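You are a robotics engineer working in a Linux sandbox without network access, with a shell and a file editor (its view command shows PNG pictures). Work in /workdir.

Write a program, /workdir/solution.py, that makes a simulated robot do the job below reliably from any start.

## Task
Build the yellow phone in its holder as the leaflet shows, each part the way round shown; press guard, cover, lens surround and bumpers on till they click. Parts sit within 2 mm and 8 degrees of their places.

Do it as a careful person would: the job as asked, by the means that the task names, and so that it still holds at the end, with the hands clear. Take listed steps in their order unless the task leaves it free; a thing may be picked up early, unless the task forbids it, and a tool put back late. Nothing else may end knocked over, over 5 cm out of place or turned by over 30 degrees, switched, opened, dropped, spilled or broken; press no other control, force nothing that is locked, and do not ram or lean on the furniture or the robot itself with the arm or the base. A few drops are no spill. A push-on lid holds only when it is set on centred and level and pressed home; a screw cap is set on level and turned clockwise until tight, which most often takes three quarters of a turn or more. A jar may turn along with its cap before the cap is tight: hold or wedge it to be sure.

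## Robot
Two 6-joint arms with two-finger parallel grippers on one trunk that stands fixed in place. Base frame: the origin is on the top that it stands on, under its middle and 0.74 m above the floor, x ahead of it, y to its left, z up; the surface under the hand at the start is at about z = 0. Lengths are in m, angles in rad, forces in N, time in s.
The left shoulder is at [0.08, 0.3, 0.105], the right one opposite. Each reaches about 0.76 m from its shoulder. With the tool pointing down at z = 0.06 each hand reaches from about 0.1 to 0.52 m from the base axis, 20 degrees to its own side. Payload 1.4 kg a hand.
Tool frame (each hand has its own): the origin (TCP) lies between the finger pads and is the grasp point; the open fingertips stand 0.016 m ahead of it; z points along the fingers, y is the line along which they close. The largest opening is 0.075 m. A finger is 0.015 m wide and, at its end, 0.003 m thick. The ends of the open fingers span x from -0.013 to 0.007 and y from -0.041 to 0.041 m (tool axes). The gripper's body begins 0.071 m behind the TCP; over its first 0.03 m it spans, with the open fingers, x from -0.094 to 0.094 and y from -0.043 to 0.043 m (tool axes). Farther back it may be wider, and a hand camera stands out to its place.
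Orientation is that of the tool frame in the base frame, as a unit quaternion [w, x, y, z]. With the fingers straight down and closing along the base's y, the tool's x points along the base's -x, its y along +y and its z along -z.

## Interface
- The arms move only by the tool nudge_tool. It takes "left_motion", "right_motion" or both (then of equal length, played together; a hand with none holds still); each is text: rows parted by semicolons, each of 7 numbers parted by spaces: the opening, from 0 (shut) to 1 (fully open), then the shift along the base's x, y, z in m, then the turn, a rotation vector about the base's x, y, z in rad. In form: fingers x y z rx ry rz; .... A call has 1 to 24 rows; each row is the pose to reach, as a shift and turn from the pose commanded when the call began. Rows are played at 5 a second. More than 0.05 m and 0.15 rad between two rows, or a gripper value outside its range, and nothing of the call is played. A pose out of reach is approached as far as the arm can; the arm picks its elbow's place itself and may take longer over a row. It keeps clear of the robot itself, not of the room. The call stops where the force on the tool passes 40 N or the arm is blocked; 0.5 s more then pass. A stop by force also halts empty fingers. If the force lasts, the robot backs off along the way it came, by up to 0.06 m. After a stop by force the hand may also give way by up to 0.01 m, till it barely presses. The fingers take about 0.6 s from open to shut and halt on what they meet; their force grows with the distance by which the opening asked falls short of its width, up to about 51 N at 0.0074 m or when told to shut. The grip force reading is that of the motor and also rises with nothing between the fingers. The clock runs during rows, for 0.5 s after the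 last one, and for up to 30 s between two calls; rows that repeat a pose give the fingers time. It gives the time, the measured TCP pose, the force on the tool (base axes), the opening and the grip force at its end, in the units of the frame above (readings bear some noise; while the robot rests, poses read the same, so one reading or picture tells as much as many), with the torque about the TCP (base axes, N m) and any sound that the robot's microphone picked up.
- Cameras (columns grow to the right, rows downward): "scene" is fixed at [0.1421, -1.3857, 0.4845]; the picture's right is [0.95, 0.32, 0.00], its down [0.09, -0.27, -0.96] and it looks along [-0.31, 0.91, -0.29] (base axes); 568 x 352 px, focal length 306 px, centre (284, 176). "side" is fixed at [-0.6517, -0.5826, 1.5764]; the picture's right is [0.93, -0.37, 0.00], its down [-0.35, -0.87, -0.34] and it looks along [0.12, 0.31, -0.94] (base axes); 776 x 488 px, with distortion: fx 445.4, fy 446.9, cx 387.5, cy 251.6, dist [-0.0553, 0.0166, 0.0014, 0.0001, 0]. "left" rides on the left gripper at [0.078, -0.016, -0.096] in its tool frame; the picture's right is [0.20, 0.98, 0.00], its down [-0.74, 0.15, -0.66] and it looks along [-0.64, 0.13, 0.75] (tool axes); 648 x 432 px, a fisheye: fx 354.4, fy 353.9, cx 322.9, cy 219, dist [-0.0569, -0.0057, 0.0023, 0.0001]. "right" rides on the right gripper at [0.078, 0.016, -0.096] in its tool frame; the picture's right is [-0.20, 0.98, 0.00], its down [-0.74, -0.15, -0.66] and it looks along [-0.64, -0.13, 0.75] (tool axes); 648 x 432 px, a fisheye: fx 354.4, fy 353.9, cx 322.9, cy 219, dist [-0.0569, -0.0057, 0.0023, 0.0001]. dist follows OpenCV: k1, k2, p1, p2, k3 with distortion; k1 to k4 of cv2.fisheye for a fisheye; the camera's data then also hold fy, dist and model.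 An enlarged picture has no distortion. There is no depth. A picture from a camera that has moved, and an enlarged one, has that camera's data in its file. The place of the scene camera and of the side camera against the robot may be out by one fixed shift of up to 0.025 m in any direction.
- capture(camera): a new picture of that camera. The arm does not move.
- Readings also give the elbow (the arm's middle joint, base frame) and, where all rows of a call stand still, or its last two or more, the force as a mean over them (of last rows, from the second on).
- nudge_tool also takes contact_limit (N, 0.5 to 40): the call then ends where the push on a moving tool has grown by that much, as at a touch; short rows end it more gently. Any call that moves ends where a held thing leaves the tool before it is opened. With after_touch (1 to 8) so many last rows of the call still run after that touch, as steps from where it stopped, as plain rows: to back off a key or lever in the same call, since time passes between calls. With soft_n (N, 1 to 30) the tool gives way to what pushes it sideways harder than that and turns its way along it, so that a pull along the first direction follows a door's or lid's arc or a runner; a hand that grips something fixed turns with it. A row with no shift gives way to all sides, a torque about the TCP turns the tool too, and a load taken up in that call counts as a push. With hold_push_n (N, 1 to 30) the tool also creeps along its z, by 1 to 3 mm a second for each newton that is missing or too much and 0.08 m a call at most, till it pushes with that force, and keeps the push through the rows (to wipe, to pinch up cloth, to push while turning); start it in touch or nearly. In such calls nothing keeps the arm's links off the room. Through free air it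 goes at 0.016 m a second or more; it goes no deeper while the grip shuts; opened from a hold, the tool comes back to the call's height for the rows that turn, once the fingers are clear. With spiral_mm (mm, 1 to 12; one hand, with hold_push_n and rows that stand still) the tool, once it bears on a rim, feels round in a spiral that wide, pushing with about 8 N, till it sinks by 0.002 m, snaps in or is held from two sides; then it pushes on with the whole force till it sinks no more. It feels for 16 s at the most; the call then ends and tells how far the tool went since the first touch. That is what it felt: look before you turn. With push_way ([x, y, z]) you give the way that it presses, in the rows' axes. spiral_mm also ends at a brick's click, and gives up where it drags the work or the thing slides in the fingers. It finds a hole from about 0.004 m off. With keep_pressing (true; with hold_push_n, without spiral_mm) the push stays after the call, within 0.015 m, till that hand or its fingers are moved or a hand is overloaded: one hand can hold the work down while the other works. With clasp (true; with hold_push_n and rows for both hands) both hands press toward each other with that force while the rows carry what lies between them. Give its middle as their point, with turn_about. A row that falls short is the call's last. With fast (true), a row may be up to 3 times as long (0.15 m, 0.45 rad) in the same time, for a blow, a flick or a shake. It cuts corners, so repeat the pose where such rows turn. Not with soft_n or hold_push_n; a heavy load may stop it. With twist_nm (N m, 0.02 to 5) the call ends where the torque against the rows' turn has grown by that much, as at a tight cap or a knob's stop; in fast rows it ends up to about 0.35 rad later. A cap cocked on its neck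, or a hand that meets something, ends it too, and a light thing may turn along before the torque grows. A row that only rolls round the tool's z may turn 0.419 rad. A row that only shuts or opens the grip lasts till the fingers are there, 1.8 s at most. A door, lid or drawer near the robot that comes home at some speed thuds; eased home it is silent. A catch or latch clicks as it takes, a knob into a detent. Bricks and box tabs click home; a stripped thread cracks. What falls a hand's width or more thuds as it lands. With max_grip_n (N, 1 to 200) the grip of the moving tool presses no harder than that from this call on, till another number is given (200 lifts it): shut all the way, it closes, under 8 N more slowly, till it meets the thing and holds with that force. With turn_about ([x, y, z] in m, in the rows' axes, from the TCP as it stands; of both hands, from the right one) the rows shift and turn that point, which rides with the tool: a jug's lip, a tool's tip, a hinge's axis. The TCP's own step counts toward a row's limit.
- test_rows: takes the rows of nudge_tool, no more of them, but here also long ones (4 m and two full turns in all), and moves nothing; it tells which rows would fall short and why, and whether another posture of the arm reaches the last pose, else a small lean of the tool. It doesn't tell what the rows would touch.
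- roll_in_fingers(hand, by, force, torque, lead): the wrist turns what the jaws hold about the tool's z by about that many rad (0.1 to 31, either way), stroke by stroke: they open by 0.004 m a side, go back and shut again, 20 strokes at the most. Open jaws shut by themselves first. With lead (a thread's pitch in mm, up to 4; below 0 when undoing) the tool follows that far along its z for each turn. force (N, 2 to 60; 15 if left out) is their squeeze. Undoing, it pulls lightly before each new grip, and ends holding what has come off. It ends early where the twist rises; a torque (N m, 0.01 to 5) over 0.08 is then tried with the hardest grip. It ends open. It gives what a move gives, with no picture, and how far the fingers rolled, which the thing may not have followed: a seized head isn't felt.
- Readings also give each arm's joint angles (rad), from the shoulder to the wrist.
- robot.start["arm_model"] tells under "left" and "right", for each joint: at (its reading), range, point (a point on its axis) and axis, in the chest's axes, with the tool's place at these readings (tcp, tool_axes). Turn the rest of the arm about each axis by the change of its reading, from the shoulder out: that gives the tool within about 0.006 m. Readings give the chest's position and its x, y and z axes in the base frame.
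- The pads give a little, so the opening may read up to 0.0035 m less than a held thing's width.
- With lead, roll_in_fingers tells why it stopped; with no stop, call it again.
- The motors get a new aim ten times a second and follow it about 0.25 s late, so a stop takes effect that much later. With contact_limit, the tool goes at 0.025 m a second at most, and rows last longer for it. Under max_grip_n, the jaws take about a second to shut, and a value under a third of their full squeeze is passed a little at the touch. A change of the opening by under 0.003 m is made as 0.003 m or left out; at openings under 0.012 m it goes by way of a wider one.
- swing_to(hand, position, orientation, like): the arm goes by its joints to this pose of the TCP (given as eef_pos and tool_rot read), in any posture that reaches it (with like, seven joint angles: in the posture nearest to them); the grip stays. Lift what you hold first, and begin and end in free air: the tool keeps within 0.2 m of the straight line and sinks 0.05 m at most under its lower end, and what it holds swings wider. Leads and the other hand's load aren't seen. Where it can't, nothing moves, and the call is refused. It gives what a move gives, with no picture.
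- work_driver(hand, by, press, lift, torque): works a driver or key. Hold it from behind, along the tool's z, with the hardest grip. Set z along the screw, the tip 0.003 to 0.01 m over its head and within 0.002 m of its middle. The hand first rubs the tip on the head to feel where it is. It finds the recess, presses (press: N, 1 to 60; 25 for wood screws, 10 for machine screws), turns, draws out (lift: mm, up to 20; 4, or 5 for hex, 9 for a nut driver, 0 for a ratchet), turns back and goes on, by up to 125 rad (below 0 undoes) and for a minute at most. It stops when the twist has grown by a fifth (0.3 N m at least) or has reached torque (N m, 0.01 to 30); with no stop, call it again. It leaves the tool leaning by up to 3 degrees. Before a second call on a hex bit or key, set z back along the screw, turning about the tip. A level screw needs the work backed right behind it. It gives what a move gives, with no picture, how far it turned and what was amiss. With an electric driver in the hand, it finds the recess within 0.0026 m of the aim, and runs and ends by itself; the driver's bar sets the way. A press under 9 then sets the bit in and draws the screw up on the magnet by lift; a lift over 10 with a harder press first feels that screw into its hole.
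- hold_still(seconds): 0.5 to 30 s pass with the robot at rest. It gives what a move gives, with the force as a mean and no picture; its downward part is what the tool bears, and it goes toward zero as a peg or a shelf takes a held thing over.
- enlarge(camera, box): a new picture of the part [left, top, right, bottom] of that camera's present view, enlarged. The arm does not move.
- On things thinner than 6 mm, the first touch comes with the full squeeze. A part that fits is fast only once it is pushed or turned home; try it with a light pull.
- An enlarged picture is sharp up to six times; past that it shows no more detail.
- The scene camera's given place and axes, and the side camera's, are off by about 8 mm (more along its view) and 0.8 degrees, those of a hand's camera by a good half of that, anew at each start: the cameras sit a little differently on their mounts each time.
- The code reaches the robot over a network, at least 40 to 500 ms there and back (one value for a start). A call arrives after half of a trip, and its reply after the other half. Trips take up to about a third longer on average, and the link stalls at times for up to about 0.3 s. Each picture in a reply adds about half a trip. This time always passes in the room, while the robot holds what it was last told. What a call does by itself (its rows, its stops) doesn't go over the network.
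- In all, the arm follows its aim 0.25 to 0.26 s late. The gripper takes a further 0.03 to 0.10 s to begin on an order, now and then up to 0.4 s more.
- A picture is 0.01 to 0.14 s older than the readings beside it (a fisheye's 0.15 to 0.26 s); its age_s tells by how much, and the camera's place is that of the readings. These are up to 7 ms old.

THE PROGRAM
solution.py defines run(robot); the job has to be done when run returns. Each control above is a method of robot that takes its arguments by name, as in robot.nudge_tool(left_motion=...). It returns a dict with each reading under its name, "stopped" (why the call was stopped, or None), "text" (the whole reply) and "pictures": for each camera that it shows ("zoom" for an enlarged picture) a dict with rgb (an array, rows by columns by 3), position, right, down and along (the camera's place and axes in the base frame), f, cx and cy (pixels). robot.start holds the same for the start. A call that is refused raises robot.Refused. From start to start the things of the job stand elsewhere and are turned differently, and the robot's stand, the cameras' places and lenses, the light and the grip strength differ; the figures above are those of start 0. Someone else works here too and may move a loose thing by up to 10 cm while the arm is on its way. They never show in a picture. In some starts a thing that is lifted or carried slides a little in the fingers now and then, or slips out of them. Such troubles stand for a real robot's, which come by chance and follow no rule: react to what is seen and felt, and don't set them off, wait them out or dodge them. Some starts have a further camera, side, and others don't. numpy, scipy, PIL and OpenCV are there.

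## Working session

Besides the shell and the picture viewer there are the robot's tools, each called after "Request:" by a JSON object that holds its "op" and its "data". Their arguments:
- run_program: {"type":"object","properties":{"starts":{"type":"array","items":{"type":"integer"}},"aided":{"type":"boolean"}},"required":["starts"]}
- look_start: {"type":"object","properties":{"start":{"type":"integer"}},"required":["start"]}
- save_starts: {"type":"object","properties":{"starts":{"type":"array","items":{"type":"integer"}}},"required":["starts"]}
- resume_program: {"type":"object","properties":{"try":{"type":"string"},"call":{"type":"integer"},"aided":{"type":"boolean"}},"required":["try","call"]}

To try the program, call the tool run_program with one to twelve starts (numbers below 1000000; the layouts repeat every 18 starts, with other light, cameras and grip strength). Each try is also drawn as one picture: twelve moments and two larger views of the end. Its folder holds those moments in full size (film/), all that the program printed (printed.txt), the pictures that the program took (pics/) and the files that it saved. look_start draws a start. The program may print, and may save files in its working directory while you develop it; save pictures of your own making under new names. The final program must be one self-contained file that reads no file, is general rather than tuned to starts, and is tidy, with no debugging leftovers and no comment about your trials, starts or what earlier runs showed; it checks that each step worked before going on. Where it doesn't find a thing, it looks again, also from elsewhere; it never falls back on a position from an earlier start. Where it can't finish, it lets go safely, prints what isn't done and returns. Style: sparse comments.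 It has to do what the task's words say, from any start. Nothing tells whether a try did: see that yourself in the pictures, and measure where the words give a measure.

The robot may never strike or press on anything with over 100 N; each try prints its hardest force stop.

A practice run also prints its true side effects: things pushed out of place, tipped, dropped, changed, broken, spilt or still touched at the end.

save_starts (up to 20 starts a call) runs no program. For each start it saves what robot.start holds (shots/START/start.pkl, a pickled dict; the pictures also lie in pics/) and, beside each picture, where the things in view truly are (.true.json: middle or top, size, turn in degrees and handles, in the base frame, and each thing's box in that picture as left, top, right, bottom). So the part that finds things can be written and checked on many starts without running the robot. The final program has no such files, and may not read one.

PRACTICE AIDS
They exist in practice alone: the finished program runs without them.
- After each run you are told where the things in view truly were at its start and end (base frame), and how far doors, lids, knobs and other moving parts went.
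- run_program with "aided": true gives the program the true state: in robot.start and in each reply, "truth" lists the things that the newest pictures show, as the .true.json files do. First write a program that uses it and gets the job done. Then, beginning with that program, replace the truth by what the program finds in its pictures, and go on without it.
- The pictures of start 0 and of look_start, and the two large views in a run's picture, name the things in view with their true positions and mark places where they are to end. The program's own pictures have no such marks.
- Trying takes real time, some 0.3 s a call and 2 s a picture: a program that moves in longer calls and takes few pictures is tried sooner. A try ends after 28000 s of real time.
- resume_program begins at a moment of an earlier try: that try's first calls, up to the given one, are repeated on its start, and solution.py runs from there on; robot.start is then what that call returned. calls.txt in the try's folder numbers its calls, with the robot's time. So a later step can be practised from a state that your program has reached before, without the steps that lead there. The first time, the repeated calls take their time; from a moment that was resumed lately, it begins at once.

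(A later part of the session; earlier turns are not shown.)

```bash
cd /workdir; cat src/a_geometry.py src/b_shapes.py src/c_view.py src/d_rig.py
```

```text
"""Builds the yellow phone. Lengths are in mm and poses are 4 x 4 matrices.

Work axes: the origin lies on the table under the phone's middle, y points to its camera end.
Tool axes: the robot's, with the origin moved to the very end of the fingers.
"""
from functools import lru_cache, partial
from itertools import islice, product

import cv2
import numpy as np
from scipy.optimize import least_squares
from scipy.spatial import ConvexHull
from scipy.spatial.transform import Rotation

X, Y, Z = np.eye(3)
DOWN = np.diag([-1.0, 1.0, -1.0])
DEG = np.pi / 180


class Trouble(Exception):
    """A step did not work out."""


class Lost(Exception):
    """Nothing more is left to try."""


class Slipped(Trouble):
    """What was held has left the fingers."""


def turn(v):
    """Rotation matrices of rotation vectors."""
    v = np.asarray(v, float)
    angle = np.linalg.norm(v, axis=-1)[..., None, None] + 1e-12
    k = np.cross(np.eye(3), v[..., None, :]) / angle
    return np.eye(3) + np.sin(angle) * k + (1 - np.cos(angle)) * k @ k


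def rotvec(R):
    return Rotation.from_matrix(R.reshape(-1, 3, 3)).as_rotvec().reshape(R.shape[:-1])


def pose(p=(0, 0, 0), R=np.eye(3)):
    p, R = np.asarray(p, float), np.asarray(R, float)
    T = np.zeros(np.broadcast_shapes(p.shape[:-1], R.shape[:-2]) + (4, 4))
    T[..., :3, :3], T[..., :3, 3], T[..., 3, 3] = R, p, 1
    return T


inv = np.linalg.inv


def apply(T, points):
    return np.asarray(points, float) @ T[:3, :3].T + T[:3, 3]


def shifted(T, shift=(0, 0, 0), spin=(0, 0, 0)):
    """T shifted, and turned about its own origin, in the outer axes."""
    return pose(T[..., :3, 3] + shift, turn(spin) @ T[..., :3, :3])


def gap(A, B):
    """The shift and the turn that lead from B to A."""
    return np.concatenate([A[..., :3, 3] - B[..., :3, 3],
                           rotvec(A[..., :3, :3] @ np.swapaxes(B[..., :3, :3], -1, -2))], -1)


def norm(v):
    return np.linalg.norm(v, axis=-1)


def unit(v):
    return v / (norm(v)[..., None] + 1e-12)


def tilt_of(T):
    return np.arccos(np.clip(T[2, 2], -1, 1))


def doubt_in(T, shifts, turns):
    """A covariance from spreads (mm, degrees) along the axes of T."""
    R = np.kron(np.eye(2), T[:3, :3])
    return R * np.r_[shifts, np.array(turns) * DEG] ** 2 @ R.T


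def solid(points):
    """The planes of the points' convex hull."""
    return np.unique(ConvexHull(points).equations.round(5), axis=0)


def box(x0, x1, y0, y1, z0, z1):
    return np.array([[-1, 0, 0, x0], [1, 0, 0, -x1], [0, -1, 0, y0], [0, 1, 0, -y1],
                     [0, 0, -1, z0], [0, 0, 1, -z1]], float)


def placed(solids, T):
    return [s @ inv(T) for s in solids]


def clearance(points, solids):
    """How far the points lie outside the solids; below 0 inside."""
    out = np.full(points.shape[:-1], 99.0)
    for s in solids:
        out = np.minimum(out, (points @ s[:, :3].T + s[:, 3]).max(-1))
    return out


def hidden(points, eye, solids, skin=0.0):
    """Which points have one of the solids between them and the eye."""
    out = np.zeros(len(points), bool)
    ray = unit(eye - points)
    for s in solids:
        speed = ray @ s[:, :3].T + 1e-9
        t = -(points @ s[:, :3].T + s[:, 3] + skin) / speed
        out |= np.maximum(np.where(speed < 0, t, 0).max(1), 0) < np.where(speed > 0, t, 1e9).min(1)
    return out


class Block:
    """An upright block with rounded corners; a flat one is a mark on the block under it."""

    def __init__(self, size, z, colour, at=(0, 0), corner=0.0, bevel=0.0, hollow=False):
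        self.half, self.z, self.at = np.array(size, float) / 2, z, np.array(at, float)
        self.corner, self.bevel = max(corner, bevel), bevel
        self.colour, self.hollow = colour, hollow

    def outline(self, step):
        """Points round the block, with their outward normals and the length each stands for."""
        rows = []
        core = self.half - self.corner
        for k in range(4):
            out = turn(Z * k * np.pi / 2)[:2, 0]
            along = np.array([-out[1], out[0]])
            depth, reach = abs(out) @ self.half, abs(along) @ core
            n = int(np.ceil(2 * reach / step - 1e-6))
            for t in (np.arange(n) + 0.5) / max(n, 1) * 2 - 1:
                rows.append([*(out * depth + along * reach * t), *out, 2 * reach / n])
            n = int(np.ceil(self.corner * np.pi / 2 / min(step, 2.0))) if self.corner > 0.8 else 0
            for a in (k + (np.arange(n) + 0.5) / max(n, 1)) * np.pi / 2:
                d = np.array([np.cos(a), np.sin(a)])
                rows.append([*((out + along) * core + d * self.corner), *d, self.corner * np.pi / 2 / n])
        rows = np.array(rows)
        flat = np.zeros((len(rows), 1))
        return np.hstack([rows[:, :2] + self.at, flat]), np.hstack([rows[:, 2:4], flat]), rows[:, 4]

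    def planes(self):
        a = np.arange(0, 360, 22.5 if self.corner > 2 else 45 if self.corner > 0.8 else 90) * DEG
        n = np.c_[np.cos(a), np.sin(a)]
        reach = abs(n) @ (self.half - self.corner) + self.corner + n @ self.at
        return np.vstack([np.c_[n, 0 * a, -reach], [0, 0, -1, self.z[0]], [0, 0, 1, -self.z[1]]])

    def hull(self):
        if self.corner > 0.8:
            ring = self.outline(2 * self.half.max())[0]
        else:
            ring = np.array([(*(self.at + self.half * (i, j)), 0) for i in (1, -1) for j in (1, -1)])
        return np.vstack([ring + Z * z for z in self.z])

    def covers(self, points):
        q = np.maximum(abs(points[:, :2] - self.at) - self.half + self.corner, 0)
        return norm(q) <= self.corner + 1e-6


class Shape:
    """Edges, coloured surface points and solids of a thing made of blocks."""

    def __init__(self, blocks, step=1.0, patch=1.2, walls=None):
        self.blocks = blocks
        self.solids = walls or [b.planes() for b in blocks if b.z[1] > b.z[0] and not b.hollow]
        self.skin = 0.12 + 0.3 * max(b.bevel for b in blocks)
        self.edges = np.vstack([e for i in range(len(blocks)) for e in self.block_edges(i, step)])
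        self.faces = np.vstack([f for i in range(len(blocks)) for f in self.block_faces(i, patch)])

    def block_edges(self, i, step):
        """Rows of: point, the normals of both faces, radius, kind, block."""
        b = self.blocks[i]
        P, N, _ = b.outline(step)
        N = -N if b.hollow else N
        up = np.tile(Z, (len(P), 1))

        def rows(points, n1, n2, radius, kind):
            return np.c_[points, n1, n2, np.tile([radius, kind, i], (len(points), 1))]

        if b.z[0] == b.z[1]:
            yield rows(P + Z * b.z[1], up, N, 0, FOOT)
            return
        yield rows(P - N * b.bevel + Z * (b.z[1] - b.bevel), up, N, b.bevel, RIDGE)
        if i == 0:
            yield rows(P - N * b.bevel + Z * (b.z[0] + b.bevel), -up, N, b.bevel, RIDGE)
        else:
            yield rows(P + Z * b.z[0], N, up, 0, FOOT)
        heights = np.arange(b.z[0] + 1, b.z[1] - 0.7, step)[:, None]
        if len(heights) and not b.hollow:
            for sx, sy in ((1, 1), (1, -1), (-1, 1), (-1, -1)):
                axis = np.r_[b.at + (b.half - b.corner) * (sx, sy), 0] + heights * Z
                yield rows(axis, 0 * axis + sx * X, 0 * axis + sy * Y, b.corner, RIDGE)

    def block_faces(self, i, step):
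        """Rows of: point, normal, area, colour."""
        b = self.blocks[i]
        if b.colour is None:
            yield np.zeros((0, 8))
            return

        def rows(points, normal, area):
            return np.c_[points, normal + 0 * points, area + 0 * points[:, 0], np.full(len(points), b.colour)]

        n = np.ceil(2 * b.half / step).astype(int)
        grid = (np.mgrid[:n[0], :n[1]].reshape(2, -1).T + 0.5) / n * 2 * b.half - b.half + b.at
        grid = np.c_[grid, np.zeros(len(grid))]
        grid = grid[b.covers(grid)]
        top = grid
        for later in self.blocks[i + 1:]:
            if later.hollow:
                grid = grid[~later.covers(grid)]
            if later.z[1] >= b.z[1] >= later.z[0]:
                top = top[~later.covers(top)]
        yield rows(top + Z * b.z[1], Z, np.prod(2 * b.half / n))
        if i == 0:
            yield rows(grid + Z * b.z[0], -Z, np.prod(2 * b.half / n))
        height = b.z[1] - b.z[0]
        P, N, length = b.outline(step)
        for k in range(levels := int(np.ceil(height / step))):
            yield rows(P + Z * (b.z[0] + height * (k + 0.5) / levels), N, length * height / levels)

    def visible_edges(self, T, eye, others=()):
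        """Points, tangents, a direction out of the thing, whether on its silhouette, and rows."""
        eye_here = apply(inv(T), eye)
        E = self.edges
        P, n1, n2, radius = E[:, :3], E[:, 3:6], E[:, 6:9], E[:, 9:10]
        ray = unit(eye_here - P)
        f1, f2 = (ray * n1).sum(1), (ray * n2).sum(1)
        tangent = np.cross(n1, n2)
        ridge = E[:, 10] == RIDGE
        rim = ridge & (f1 * f2 < 0)
        crease = ridge & (np.minimum(f1, f2) > 0.12) & (radius[:, 0] < 0.9)
        out = unit(np.cross(tangent, ray))
        out *= np.sign((out * np.where(rim[:, None], n1 + n2, n2 - n1 * ridge[:, None])).sum(1))[:, None]
        out[~ridge] *= np.sign((out * (n2 * (n1[:, 2:] > 0.5) + n1 * (n1[:, 2:] < 0.5))).sum(1))[~ridge, None]
        P = P + radius * np.where(rim[:, None], out, unit(n1 + n2))
        rows = np.flatnonzero(rim | crease | (~ridge & (f1 > 0.1)))
        rows = rows[~hidden(P[rows], eye_here, self.solids, self.skin)]
        rows = rows[~hidden(apply(T, P[rows]), eye, others)]
        R = T[:3, :3].T
        return apply(T, P[rows]), tangent[rows] @ R, out[rows] @ R, rim[rows], rows

    def visible_faces(self, T, eye, others=()):
        """Points, the area that each shows, its colour and how far it faces up."""
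        eye_here = apply(inv(T), eye)
        F = self.faces
        facing = (unit(eye_here - F[:, :3]) * F[:, 3:6]).sum(1)
        rows = np.flatnonzero(facing > 0.05)
        rows = rows[~hidden(F[rows, :3], eye_here, self.solids, 0.12)]
        rows = rows[~hidden(apply(T, F[rows, :3]), eye, others)]
        return apply(T, F[rows, :3]), F[rows, 6] * facing[rows], F[rows, 7].astype(int), F[rows, 3:6] @ T[2, :3]


RIDGE, FOOT = 0, 1


class View:
    """A picture with its camera's pose in the work axes."""

    def __init__(self, picture, T):
        self.rgb, self.T = picture.get('rgb'), T
        self.f = np.array([picture['f'], picture.get('fy', picture['f'])])
        self.centre = np.array([picture['cx'], picture['cy']]) - 0.5
        self.dist = picture.get('dist')

    @property
    def eye(self):
        return self.T[:3, 3]

    def project(self, points):
        v = (points - self.eye) @ self.T[:3, :3]
        if self.dist is None:
            return v[..., :2] / np.maximum(v[..., 2:], 1e-3) * self.f + self.centre
        r = norm(v[..., :2]) + 1e-9
        a = np.arctan2(r, v[..., 2])
        a = a * np.polyval([*self.dist[::-1], 1], np.minimum(a * a, 2))
        return v[..., :2] * (a / r)[..., None] * self.f + self.centre

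    def inside(self, uv, margin=2):
        return ((uv >= margin) & (uv < np.array(self.rgb.shape[1::-1]) - 1 - margin)).all(-1)

    def sees(self, points):
        return self.inside(self.project(points)) & (unit(points - self.eye) @ self.T[:3, 2] > 0.62)

    def pixels_per_mm(self, point):
        across = unit(np.cross(point - self.eye, self.T[:3, 1]))
        return norm(self.project(point + across) - self.project(point))

    def smooth(self, sigma):
        return self.blurred(min(max(round(2 * sigma) / 2, 0.7), 8))

    @lru_cache(8)
    def blurred(self, sigma):
        return cv2.GaussianBlur(self.rgb.astype(np.float32), (0, 0), sigma)

    def from_above(self, middle, size, mm):
        """The picture laid on a level plane; gives colours, the cells' points and which are seen."""
        axes = [np.arange(-s / 2, s / 2 + 1e-6, mm) for s in size]
        points = np.stack(np.meshgrid(*axes, [0], indexing='ij'), -1)[:, :, 0] + middle
        image = self.smooth(0.4 * mm * self.f[0] / norm(middle - self.eye))
        return sample(image, self.project(points)), points, self.sees(points)


def sample(image, uv):
    """Interpolated image values at a table of pixel positions."""
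    return cv2.remap(image, np.ascontiguousarray(uv, np.float32), None, cv2.INTER_LINEAR,
                     borderMode=cv2.BORDER_REPLICATE)


def yellowness(rgb):
    return (rgb[..., 0] + rgb[..., 1]) / 2 - rgb[..., 2] - 2 * np.maximum(0, rgb[..., 0] - 1.6 * rgb[..., 1])


def find_edges(view, points, tangents, outward, reach, contrast, grain=0.0):
    """For each model point the best step in the picture across its edge, within reach (mm)."""
    uv = view.project(points)
    along = unit(view.project(points + 0.1 * tangents) - uv)
    normal = along[:, ::-1] * (1, -1)
    normal *= np.sign(((view.project(points + 0.1 * outward) - uv) * normal).sum(1))[:, None]
    scale = view.pixels_per_mm(points.mean(0))
    span = max(reach * scale, 1.5)
    step = max(0.5, span / 12, grain * scale)
    s = np.arange(-round(span / step) - 4, round(span / step) + 5) * step
    line = uv[:, None] + normal[:, None] * s[:, None]
    image = view.smooth(1.3 * step)
    stride = along[:, None] * max(1.2, (0.2 + 3 * grain) * scale)
    profile = sum(sample(image, line + k * stride) for k in (-1, 0, 1)) / 3
    strength = contrast(profile[:, :-6], profile[:, 3:-3], profile[:, 6:])
    s = s[3:-3]
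    peak = np.zeros_like(strength)
    inner = strength[:, 1:-1]
    peak[:, 1:-1] = np.maximum(inner, 0) * ((inner >= strength[:, 2:]) & (inner >= strength[:, :-2]))
    best = np.clip((np.sqrt(peak) * (1 - 0.5 * (s / s[-1]) ** 2)).argmax(1), 1, len(s) - 2)
    i = np.arange(len(uv))
    a, b, c = strength[i, best - 1], strength[i, best], strength[i, best + 1]
    offset = s[best] + step * np.clip(0.5 * (a - c) / np.minimum(a - 2 * b + c, -1e-3), -0.5, 0.5)
    seen = view.inside(line[:, 0]) & view.inside(line[:, -1])
    return uv + normal * offset[:, None], normal, peak[i, best] * seen, seen, scale


class Fit:
    """A pose refined on picture edges, with its information matrix and the share of edges met."""

    def __init__(self, view, edges, T, doubt, reaches, prior=None, grain=0.0):
        prior = T if prior is None else prior
        stiffness = np.diag(np.asarray(doubt, float) ** -2) if np.ndim(doubt) == 1 else inv(doubt)
        self.T, self.support, self.count, self.information = T, 0.0, 0, np.zeros((6, 6))
        for reach in reaches:
            points, tangents, outward, trust, contrast = edges(self.T)
            if len(points) < 8:
                break
            found, normal, strength, seen, scale = find_edges(view, points, tangents, outward, reach, contrast, grain)
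            body = apply(inv(self.T), points)
            weight = trust * np.clip((strength - 5) / 20, 0, 1)
            sigma = max(reach / 4, 0.35 / scale, 0.05)
            for _ in range(4):
                points = apply(self.T, body)
                uv = view.project(points)
                miss = ((found - uv) * normal).sum(1) / scale
                slope = np.stack([((view.project(points + 0.01 * e) - uv) * normal).sum(1)
                                  for e in np.eye(3)], 1) / (0.01 * scale)
                J = np.hstack([slope, np.cross(points - self.T[:3, 3], slope)])
                w = weight / (1 + (miss / (1.5 * sigma)) ** 2) ** 2 / (3 * sigma) ** 2
                self.information = J.T * w @ J
                move = np.linalg.solve(self.information + stiffness,
                                       J.T @ (w * miss) + stiffness @ gap(prior, self.T))
                self.T = shifted(self.T, move[:3], move[3:])
            met = (strength > 9) & (abs(miss) < max(0.2, 0.8 / scale))
            self.count = int(met.sum())
            self.support = (trust * met).sum() / max((trust * seen).sum(), 1)
        self.covariance = inv(self.information + stiffness)


MAT_TOP, FLOOR, PARTITION, LEDGE, RIM = 9.0, 13.3, 17.2, 21.7, 23.5
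MAT = Block((320, 500), (0, MAT_TOP), None, at=(10, 0), corner=10)
OUTER = Block((66, 140), (MAT_TOP, RIM), None, corner=8.1)
INNER = Block((60.06, 134.72), (LEDGE, RIM), None, corner=5.67)
BAY = Block((56.4, 130.4), (PARTITION, LEDGE), None)
HOLDER = [Block((94, 76), (MAT_TOP, 20), None), Block((46, 168), (MAT_TOP, 20), None)]
WALLS = [box(*sorted((x * s, 33 * s)), -66, 66, 0, z) for s in (1, -1) for x, z in ((28.2, LEDGE), (30, RIM))] + [
    box(-29, 29, *sorted((y * s, 70 * s)), 0, z) for s in (1, -1) for y, z in ((65.2, LEDGE), (67.4, RIM))]
STAND, LEAFLET_FOOT, LEAFLET_LEAN = 16.0, 6.5, 0.72
# A finger's sections: height above its end, front, back and thickness.
FINGER = np.array([(0, 5.6, -5.6, 2.8), (0.85, 5.6, -5.6, 2.82), (21.85, 5.6, -24, 6.75), (76, 26, -42, 30)])
# The hand's profile farther up, from the fingers' backs round to the camera: x, height, reach beside the opening.
PROFILE = np.array([(-33, 32, 11), (-42, 41, 14), (-52, 48, 17), (-62, 54, 20), (-72, 58, 21), (-82, 61, 23),
                    (-96, 65, 25), (-96, 120, 25), (-50, 70, 27), (8, 36, 13), (9, 55, 20), (12, 78, 30),
                    (45, 108, 20), (78, 97, 20), (100, 108, 20)])


def rim_edges(eye, covered):
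    """Points of the yellow rim's outline, with their normals."""
    P, N, _ = OUTER.outline(1.5)
    far = ((eye - P) * N).sum(1) < 0
    Q, M, _ = INNER.outline(1.5)
    wall_shows = (((eye - Q) * M).sum(1) < 0) & (not covered)
    return np.vstack([np.c_[P + Z * RIM, N][far], np.c_[Q + Z * np.where(wall_shows, LEDGE, RIM)[:, None], -M]])


def mat_edges(eye):
    P, N, _ = MAT.outline(5.0)
    near = ((eye - P) * N).sum(1) > 0
    return np.c_[P + Z * (MAT_TOP - 0.8 * near)[:, None], N][abs(N).max(1) > 0.999]


def grid_lines():
    """Points of the lines printed on the mat, with their normals."""
    rows = []
    for across, along, i in ((X, Y, 0), (Y, X, 1)):
        spans = MAT.half - 20
        for line in np.arange(-spans[i], spans[i] + 1, 20):
            for t in np.arange(-spans[1 - i] + 2.5, spans[1 - i], 5):
                rows.append([*(across * line + along * t + (*MAT.at, MAT_TOP)), *across])
    rows = np.array(rows)
    return rows[~Block((100, 170), (0, 0), None).covers(rows)]


GRID = grid_lines()


def rig_contrast(kind):
    """How clearly a picture shows the rim (kind 0), the mat's edge (1) or a grid line (2)."""
    def contrast(inner, middle, outer):
        step = inner - outer
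        sides = np.minimum(inner[..., 1], outer[..., 1])
        on_mat = middle[..., 2] > 1.3 * middle[..., 0]
        line = 900 * (sides - middle[..., 1]) / (sides + 20) * on_mat * (norm(step) < 15)
        return np.choose(kind[:, None], [yellowness(inner) - yellowness(outer), step[..., 2] - step[..., 0], line])
    return contrast


def finger_section(up):
    return [np.interp(up, FINGER[:, 0], column) for column in FINGER.T[1:]]


def finger_edges(opening):
    """The fingers' outline as their own camera sees it, in the tool's axes."""
    rows = []
    for s in (1, -1):
        def corner(rear, outer, up):
            up += FINGER[1, 0]
            front, back, thick = finger_section(up)
            return np.array([back if rear else front - 0.015 * up, s * (opening / 2 + outer * thick), -up])
        for a, b, out, n in ((corner(0, 1, 1.5), corner(0, 1, 17), s * Y, 16),
                             (corner(1, 0, 2), corner(1, 0, 18), -s * Y, 16),
                             (corner(1, 0, 0) + X, corner(0, 0, 0) - X, -s * Y, 10),
                             (corner(0, 0.45, 0), corner(0, 0.8, 0), Z, 5)):
            rows += [np.r_[p, unit(b - a), out] for p in np.linspace(a, b, n)]
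    return np.hsplit(np.array(rows), 3)


def finger_hulls(opening, margin):
    """The corners of the fingers' lower and upper halves, in the tool's axes."""
    corners = [[(x, opening / 2 + y, margin - up) for x in (front + margin, back - margin) for y in (-margin, thick + margin)]
               for up, front, back, thick in FINGER[1:]]
    return [np.array(corners[i] + corners[i + 1]) * (1, side, 1) for i in (0, 1) for side in (1, -1)]


def finger_solids(opening, margin=0.0):
    return [solid(points) for points in finger_hulls(opening, margin)] + [box(-20, 30, -70, 70, -140, -72)]


def hand_points(width, opening, margin):
    """Points round the room that the hand takes while it opens from one width to another."""
    rows = []
    for up in (0, 1, 2, 3.5, 5.5, 8, 12, 17, 24):
        front, back, thick = finger_section(up)
        xs = np.linspace(back - margin, front + margin, 8 if up < 1 else 5)
        ys = np.linspace(width / 2 + 0.3, opening / 2 + thick + margin, 4 if up < 1 else 3)
        rows += [(x, side * y, -up) for x in xs for y in ys for side in (1, -1)
                 if up < 1 or x in xs[[0, -1]] or y == ys[-1]]
    return np.array(rows + [(x, y * (opening / 2 + side + margin), margin - up)
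                            for x, up, side in PROFILE for y in np.linspace(-1, 1, 7)])
```

```bash
cd /workdir; cat src/f_locate.py src/g_parts.py src/h_bench.py
```

```text
def find_phone(arm):
    """Candidates for the phone's pose in the present axes, from the yellow ring in a wide view."""
    view = arm.look()
    mm = 2.0
    colours, points, seen = view.from_above(arm.tool[:3, 3] * (1, 1, 0) + Z * RIM, (700, 700), mm)
    yellow = np.clip(yellowness(colours) / 60 - 0.5, 0, 1) * seen
    yellow = cv2.GaussianBlur(yellow.astype(np.float32), (0, 0), 1.2)
    grid = np.stack(np.mgrid[-45:46, -45:46, :1], -1).reshape(-1, 3) * mm
    found = []
    for yaw in np.arange(-90, 90, 6) * DEG:
        depth = clearance(grid @ turn(Z * yaw), [OUTER.planes()[:-2]]).reshape(91, 91)
        ring, beside = abs(depth + 2) < 4, (depth < -10) | (abs(depth - 12) < 4)
        match = cv2.filter2D(yellow, -1, ring / ring.sum() - beside / beside.sum(), borderType=cv2.BORDER_CONSTANT)
        cell = np.unravel_index(match.argmax(), match.shape)
        found.append((match.max(), pose(points[cell] * (1, 1, 0), turn(Z * yaw))))
    return view, [T for _, T in sorted(found, key=lambda f: -f[0])[:4]]


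def facing(arm, point, height, rolls, leans=(0, 0.2, -0.25, 0.4, -0.5, 0.6, 0.8)):
    """Tool poses that point at the point from that far, with the least lean for each roll; then lesser ones."""
    way = point - arm.shoulder
    bearing = turn(Z * np.arctan2(way[1], way[0]))
    distances = sorted({height, 70, 100, 150}, key=lambda distance: abs(distance - height))
    for distance, beyond, roll in product(distances, (0, 25, 60), rolls):
        R = bearing @ turn(-Y * np.array(leans)[:, None]) @ turn(Z * roll) @ DOWN
        poses = pose(point + beyond * bearing[:, 0] - R[:, :, 2] * distance, R)
        clear = arm.relief.lift(poses, hand_points(0, OPEN, 0), COVER_TOP) < -8
        yield from poses[(arm.ease(poses, OPEN) > 0.06) & clear & arm.unhidden(poses, point)][:1]


def tiles(arm, robot):
    """Points and rolls for views that together show an arm's side of the bench, and the table round its foot."""
    grid = [np.array([x, y * arm.out, MAT_TOP]) for y in (0, 140, 280) for x in (155, 25, -105, -235)]
    grid = [(point, 0) for point in grid if apply(inv(robot), point)[0] > 175 and norm(point - arm.shoulder) > 190]
    ring = [(165, 410, 0), (215, 290, 0), (130, 345, -1.5), (125, 270, 1.5), (130, 175, 1.5), (150, 60, 0)]
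    return grid + [(apply(robot, (x, y * arm.out, MAT_TOP)), roll * arm.out) for x, y, roll in ring]


def park(arm):
    if not arm.parked:
        if arm.tool[2, 3] < 70:
            arm.rise(80 - arm.tool[2, 3], pace=25)
        aside = pose((270, 440 * arm.out, 135), turn(Z * 0.6 * arm.out) @ turn(-0.2 * Y) @ DOWN)
        arm.travel(arm.true_pose(arm.chain.inverse(aside)[0], arm.errors), OPEN, rest=0)
        arm.parked = True


def settle_in(arm):
    """Finds the phone, and learns where the arm, its camera and its fingers truly are."""
    reaches = (12, 8, 5, 3, 1.5, 1, 0.7)
    fingers_found = False
    for x, y, yaw in ((270, 110, -0.65), (300, 250, -0.2), (200, 20, -1.0), (380, 150, -0.4)) * 2:
        arm.travel(pose((x, y * arm.out, 130), turn(Z * yaw * arm.out) @ DOWN), OPEN)
        fingers_found = fingers_found or arm.find_fingers()
        view, candidates = find_phone(arm)
        fits = []
        for T in candidates:
            arm.base = inv(T)
            view.T = arm.camera
            fits.append((arm.fit_rig(view, [15] * 3 + [4 * DEG] * 3, reaches), arm.base))
        fit, arm.base = max(fits, key=lambda f: f[0].count)
        if fingers_found and fit.support > 0.7 and fit.count > 150:
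            break
        arm.base = pose()
    else:
        raise Trouble(f'the {arm.side} hand did not find the phone')
    whole = fit.T @ inv(arm.read)
    spin = turn(Z * np.arctan2(whole[1, 0], whole[0, 0]))
    arm.base = pose((fit.T[:3, 3] - spin @ arm.read[:3, 3]) * (1, 1, 0), spin)
    arm.note_sighting(fit)
    for y, height, roll, lean in ((30, 50, 0, 0.45), (40, 50, 1.2, 0), (40, 45, 0, 0), (20, 55, -1.2, 0)):
        T = next(facing(arm, np.array([0, y * arm.out, RIM]), height, [roll], lean + np.array([0, 0.2, 0.4])), None)
        if T is not None:
            arm.travel(T)
            fit = arm.fit_rig(arm.look(), [6] * 3 + [1.5 * DEG] * 3, reaches)
            if fit.support > 0.7:
                arm.note_sighting(fit)


DARK, SLATE, SILVER, TABLE, PALE, WHITE, RED, ORANGE, AMBER, GOLD, GREEN, NAVY = range(1, 13)
COVER_TOP = LEDGE + 3
STUDS = [(23.6 * i, 60 * j) for j in (1, -1) for i in (1, -1)]


class Kind:
    """A kind of part. Its own axes are those it has in the phone, from the middle of its underside.

    The mouth is the height over its place at which it meets what takes it. One that clicks is
    pressed with up to so many newtons.
    """

    def __init__(self, name, places, symmetry, blocks, mouth=PARTITION - FLOOR, push=0, walls=None):
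        self.name, self.symmetry, self.mouth, self.push, self.clicks = name, symmetry, mouth, push, push > 0
        self.places = [pose(p) for p in places]
        self.body = blocks[0]
        self.size = np.r_[2 * self.body.half, max(b.z[1] for b in blocks)]
        self.radius = norm(self.body.half)
        self.middle = Z * self.size[2] / 2
        self.chunky = self.size[2] > 0.3 * self.size[:2].min()
        self.step = np.clip(self.radius / 16, 0.6, 1.5)
        self.shape = Shape(blocks, self.step, np.clip(self.radius / 7, 1.1, 2.6), walls)
        self.sparse = Shape(blocks, 9, self.radius / 4.5, walls).faces
        self.colours = sorted({b.colour for b in blocks if b.colour})
        self.hull = np.vstack([b.hull() for b in blocks])

    def alike(self, T):
        """The poses in which the part looks as it does at T."""
        n = self.symmetry or 12
        return T @ pose(R=turn(Z * np.arange(n)[:, None] * 2 * np.pi / n))

    def twins(self, T):
        """Other poses in which the part has much the same outline as at T."""
        axes = (X, Y, Z) if self.symmetry == 1 else (X,)
        pivots = [self.middle] + [self.body.z[1] / 2 * Z] * (not self.chunky)
        return [T @ pose(pivot, turn(np.pi * axis)) @ pose(-pivot) for pivot in pivots for axis in axes]


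def disc(diameter, z, colour, **more):
    return Block((diameter, diameter), z, colour, corner=diameter / 2, **more)


LOGIC = Kind('logic board', [(0, 34.43, FLOOR)], 1, [
    Block((54.6, 25), (0, 1.2), GREEN, corner=1),
    Block((22, 23), (1.2, 3), SILVER, at=(15.2, 0)), Block((6, 22.8), (1.2, 3), DARK, at=(-22, 0)),
    Block((12.6, 12.6), (1.2, 3), DARK, at=(-4.8, 5)), Block((8, 8), (1.2, 3), DARK, at=(-8, -7.5))])
BLUE = Kind('blue camera', [(-8.75, 56.95, FLOOR)], 4, [
    Block((12, 12), (0, 6.05), NAVY, bevel=0.3), disc(8.4, (6.05, 7.8), DARK, bevel=0.2)])
LARGE = Kind('large camera', [(7.27, 56.95, FLOOR)], 4, [
    Block((15, 15), (0, 5.8), SILVER, bevel=0.3), disc(11.1, (5.8, 7.5), DARK, bevel=0.2)])
EARPIECE = Kind('earpiece', [(-22.21, 56.95, FLOOR)], 2, [
    Block((10, 15), (0, 5.55), RED, bevel=0.3), Block((5.1, 10.1), (5.55, 5.55), DARK, corner=2.55)])
SELFIE = Kind('selfie camera', [(22.27, 56.95, FLOOR)], 4, [
    Block((10, 10), (0, 5.65), AMBER, bevel=0.3), Block((7.5, 7.5), (5.65, 6.1), GOLD)])
PORT = Kind('port board', [(0, -53.59, FLOOR)], 1, [
    Block((16, 21), (0, 1.05), GREEN, corner=1), Block((12, 4), (1.05, 3), DARK, at=(0, 6.5)),
    Block((8.7, 7.2), (1.05, 4.05), SILVER, at=(0, -6.2), corner=1.2, bevel=0.8)])
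SPEAKER = Kind('loudspeaker', [(18.88, -53.59, FLOOR)], 2, [
    Block((16.4, 21), (0, 7.1), DARK, bevel=0.4), Block((10.1, 14.1), (7.1, 7.1), PALE, corner=2)])
MOTOR = Kind('vibration motor', [(-19.01, -53.59, FLOOR)], 2, [
    Block((9, 16), (0, 5.35), SILVER, bevel=0.4), Block((8.8, 5.1), (5.35, 5.35), WHITE)])
GUARD = Kind('guard', [(0, 34.43, PARTITION)], 2, [Block((55, 28.1), (0, 3.5), WHITE, corner=1.6)] + [
    Block((2.35, 16), (3.5, 3.5), None, at=(x, 0), corner=1.17) for x in (-15, -5, 5, 15)], 1.5, 26)
BATTERY = Kind('battery', [(0, -10.55, FLOOR)], 1, [
    Block((54.6, 60), (0, 7.6), DARK, bevel=0.3), Block((54, 6.7), (7.6, 7.6), ORANGE, at=(0, 26.35))])
COVER = Kind('cover', [(0, 0, LEDGE)], 1, [
    Block((59.4, 133.9), (0, 3), SLATE, corner=5.3), Block((28, 13), (3, 5), DARK, at=(0, 56.95), corner=3)] + [
    disc(4.9, (3, 5), SILVER, at=at, bevel=0.4) for at in STUDS] + [
    Block((38, 2), (3, 3), None, at=(0, y)) for y in (-40, -32)], RIM - LEDGE, 32)
SURROUND = Kind('lens surround', [(0, 56.95, COVER_TOP)], 2, [
    Block((33.9, 18.8), (0, 3.45), SILVER, corner=5.3),
    Block((28.9, 13.8), (0, 3.45), None, corner=3.3, hollow=True)], 2, 28, [
    box(-13, 13, 6.9, 9.4, 0, 3.45), box(-13, 13, -9.4, -6.9, 0, 3.45),
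    box(14.45, 16.95, -5.5, 5.5, 0, 3.45), box(-16.95, -14.45, -5.5, 5.5, 0, 3.45)])
BUMPER = Kind('bumper', [(*at, COVER_TOP) for at in STUDS], 0, [
    disc(10.45, (0, 4.95), ORANGE), disc(8.2, (4.95, 6), ORANGE, bevel=0.3)], 2, 20)
# In the leaflet's order.
KINDS = [LOGIC, BLUE, LARGE, EARPIECE, SELFIE, PORT, SPEAKER, MOTOR, GUARD, BATTERY, COVER, SURROUND, BUMPER]


class Part:
    def __init__(self, kind, T):
        self.kind, self.T, self.seated = kind, T, False
        self.worth = self.share = self.support = 0.0
        self.covariance = None

    @property
    def middle(self):
        return apply(self.T, self.kind.middle)

    @property
    def solids(self):
        return placed(self.kind.shape.solids, self.T)

    @property
    def sure(self):
        return self.seated or self.support > 0.5 and self.worth > 20 * self.kind.radius

    @property
    def flat(self):
        return abs(self.T[2, :3]).max() > 0.9997 or (self.kind is BUMPER and abs(self.T[2, 2]) < 0.025)

    @property
    def bottom(self):
        return apply(self.T, self.kind.hull)[:, 2].min()

    def overlaps(self, other):
        """Whether two found parts claim the same room."""
        return any((abs(apply(inv(p.T), q.middle) - p.kind.middle) < p.kind.middle + p.kind.size * (0.5, 0.5, 0) + 4).all()
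                   for p, q in ((self, other), (other, self)))

    def among(self, parts):
        return any(other.kind is self.kind and self.overlaps(other) for other in parts)


class Relief:
    """The height of everything that is in the hands' way, on a fine grid."""

    CORNER, CELL = np.array([-400, -520]), 0.5

    def __init__(self, z=None):
        self.z = np.zeros((1800, 2080), np.float32) if z is None else z.copy()

    def paint(self, points, height, cut=False):
        cells = (points[:, :2] - self.CORNER) / self.CELL - 0.5
        low = np.clip(cells.min(0).astype(int) - 1, 0, None)
        area = self.z[low[0]:int(cells[:, 0].max()) + 2, low[1]:int(cells[:, 1].max()) + 2]
        if area.size:
            mask = np.zeros(area.shape, np.uint8)
            cv2.fillConvexPoly(mask, cv2.convexHull((16 * (cells - low)[:, ::-1]).astype(np.int32)), 1, shift=4)
            area[mask > 0] = height if cut else np.maximum(area[mask > 0], height)

    def add(self, part):
        for block in part.kind.shape.blocks:
            if block.z[1] > block.z[0] and not block.hollow:
                points = apply(part.T, block.hull())
                self.paint(points, points[:, 2].max())

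    def at(self, points):
        cells = ((points[..., :2] - self.CORNER) / self.CELL).astype(int)
        return self.z[np.clip(cells[..., 0], 0, len(self.z) - 1), np.clip(cells[..., 1], 0, self.z.shape[1] - 1)]

    def lift(self, poses, points, floor=0.0):
        """How far the points, carried by each pose, have to rise to be clear."""
        points = points @ np.swapaxes(poses[..., :3, :3], -1, -2) + poses[..., None, :3, 3]
        return (np.maximum(self.at(points), floor) - points[..., 2]).max(-1)


class Bench:
    """What is known of the work place."""

    def __init__(self):
        self.parts, self.stands, self.leaflet, self.robot = [], [], None, None
        self.fixed = Relief()
        self.fixed.paint(MAT.hull(), MAT_TOP)
        for block in HOLDER + [OUTER]:
            self.fixed.paint(block.hull(), block.z[1])
        self.fixed.paint(INNER.hull(), LEDGE, cut=True)
        self.fixed.paint(BAY.hull(), PARTITION, cut=True)
        for kind in (LOGIC, BATTERY):
            self.fixed.paint(apply(kind.places[0], kind.hull * 0.95), FLOOR, cut=True)

    def add_robot(self, left, right):
        """Notes the robot's base frame, from the places of its shoulders."""
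        across = unit(left - right)
        self.robot = pose((left + right) / 2, np.c_[np.cross(across, Z), across, Z]) @ pose(-60 * X)

    def open_to_view(self, points):
        """Which points lie on the part of the table that is in front of the robot."""
        local = apply(inv(self.robot), points)
        return (local[..., 0] > 55) & (body_distance(local) > -8) & (abs(points[..., 1]) < 420)

    def add_leaflet(self, foot):
        """The leaflet leans back from its foot, away from the robot."""
        self.leaflet = apply(foot, [(LEAFLET_LEAN * max(z - LEAFLET_FOOT, 0), y, z)
                                    for z in np.linspace(0, 265, 40) for y in (-214, 214)])
        for depth in np.arange(0, 190, 1.0):
            self.fixed.paint(apply(foot, [(x, y, 0) for x in (depth - 0.5, 200) for y in (-216, 216)]),
                             LEAFLET_FOOT + 1.04 * depth / LEAFLET_LEAN + 1)

    def lacks(self, kind):
        return sum(part.kind is kind for part in self.parts) < len(kind.places)

    def add(self, part):
        self.parts.append(part)
        raised = not part.kind.chunky and part.T[2, 2] > 0.999 and abs(part.T[2, 3] - STAND) < 1
        if raised and self.fixed.at(part.middle) <= MAT_TOP and not any(
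                norm(bar.mean(0) - part.middle) < 0.7 * part.kind.radius for bar in self.stands):
            self.add_stand(part)

    def add_stand(self, part):
        """A flat part that lies raised has two bars under it, which stay."""
        size = part.kind.size[:2]
        long = size == size.max()
        for end in (0.29, -0.29):
            bar = Block(np.where(long, 5, size + (8 if part.kind is SURROUND else -5)), (MAT_TOP - STAND, 0), None,
                        at=long * size * end)
            self.stands.append(apply(part.T, bar.hull()))
            self.fixed.paint(self.stands[-1], STAND)

    def relief(self, *without):
        relief = Relief(self.fixed.z)
        for part in self.parts:
            if part not in without:
                relief.add(part)
        return relief

    def solids(self, near, reach, *without):
        """What may hide things round a point."""
        solids = [s for part in self.parts if part not in without
                  and norm(part.middle[:2] - near[:2]) < reach + part.kind.radius for s in part.solids]
        if OUTER.covers(near[None])[0] and near[2] < COVER_TOP:
            solids += WALLS
        return solids + [MAT.planes()] * int(near[2] < MAT_TOP - 1)

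    def scenery(self, without):
        """Known things as corner points, their colours, and whether they hide all that came before."""
        greys = [DARK, SLATE, SILVER, PALE, WHITE]
        if self.leaflet is not None:
            yield self.leaflet[4:], ALL_COLOURS, False
            yield self.leaflet[:6], greys, False
        for points in self.stands + [block.hull() for block in HOLDER]:
            yield points, greys[2:], False
        yield OUTER.hull(), greys + [ORANGE, AMBER, GOLD], False
        yield BAY.hull()[:4], greys, True
        for kind in (LOGIC, BATTERY):
            yield apply(kind.places[0], kind.body.hull()[:4] * 0.8), greys[2:], True
        for part in sorted(self.parts, key=lambda part: part.middle[2]):
            if part not in without:
                yield apply(part.T, part.kind.hull), part.kind.colours + [SILVER] * (part.kind is BATTERY), False
                if part.kind is COVER and part.T[2, 2] > 0:
                    yield apply(part.T, COVER.body.hull() * (0.96, 0.98, 1)), [SLATE, DARK], True
                    for stud in COVER.shape.blocks[2:6]:
                        yield apply(part.T, stud.hull()), [SILVER, PALE], False
```

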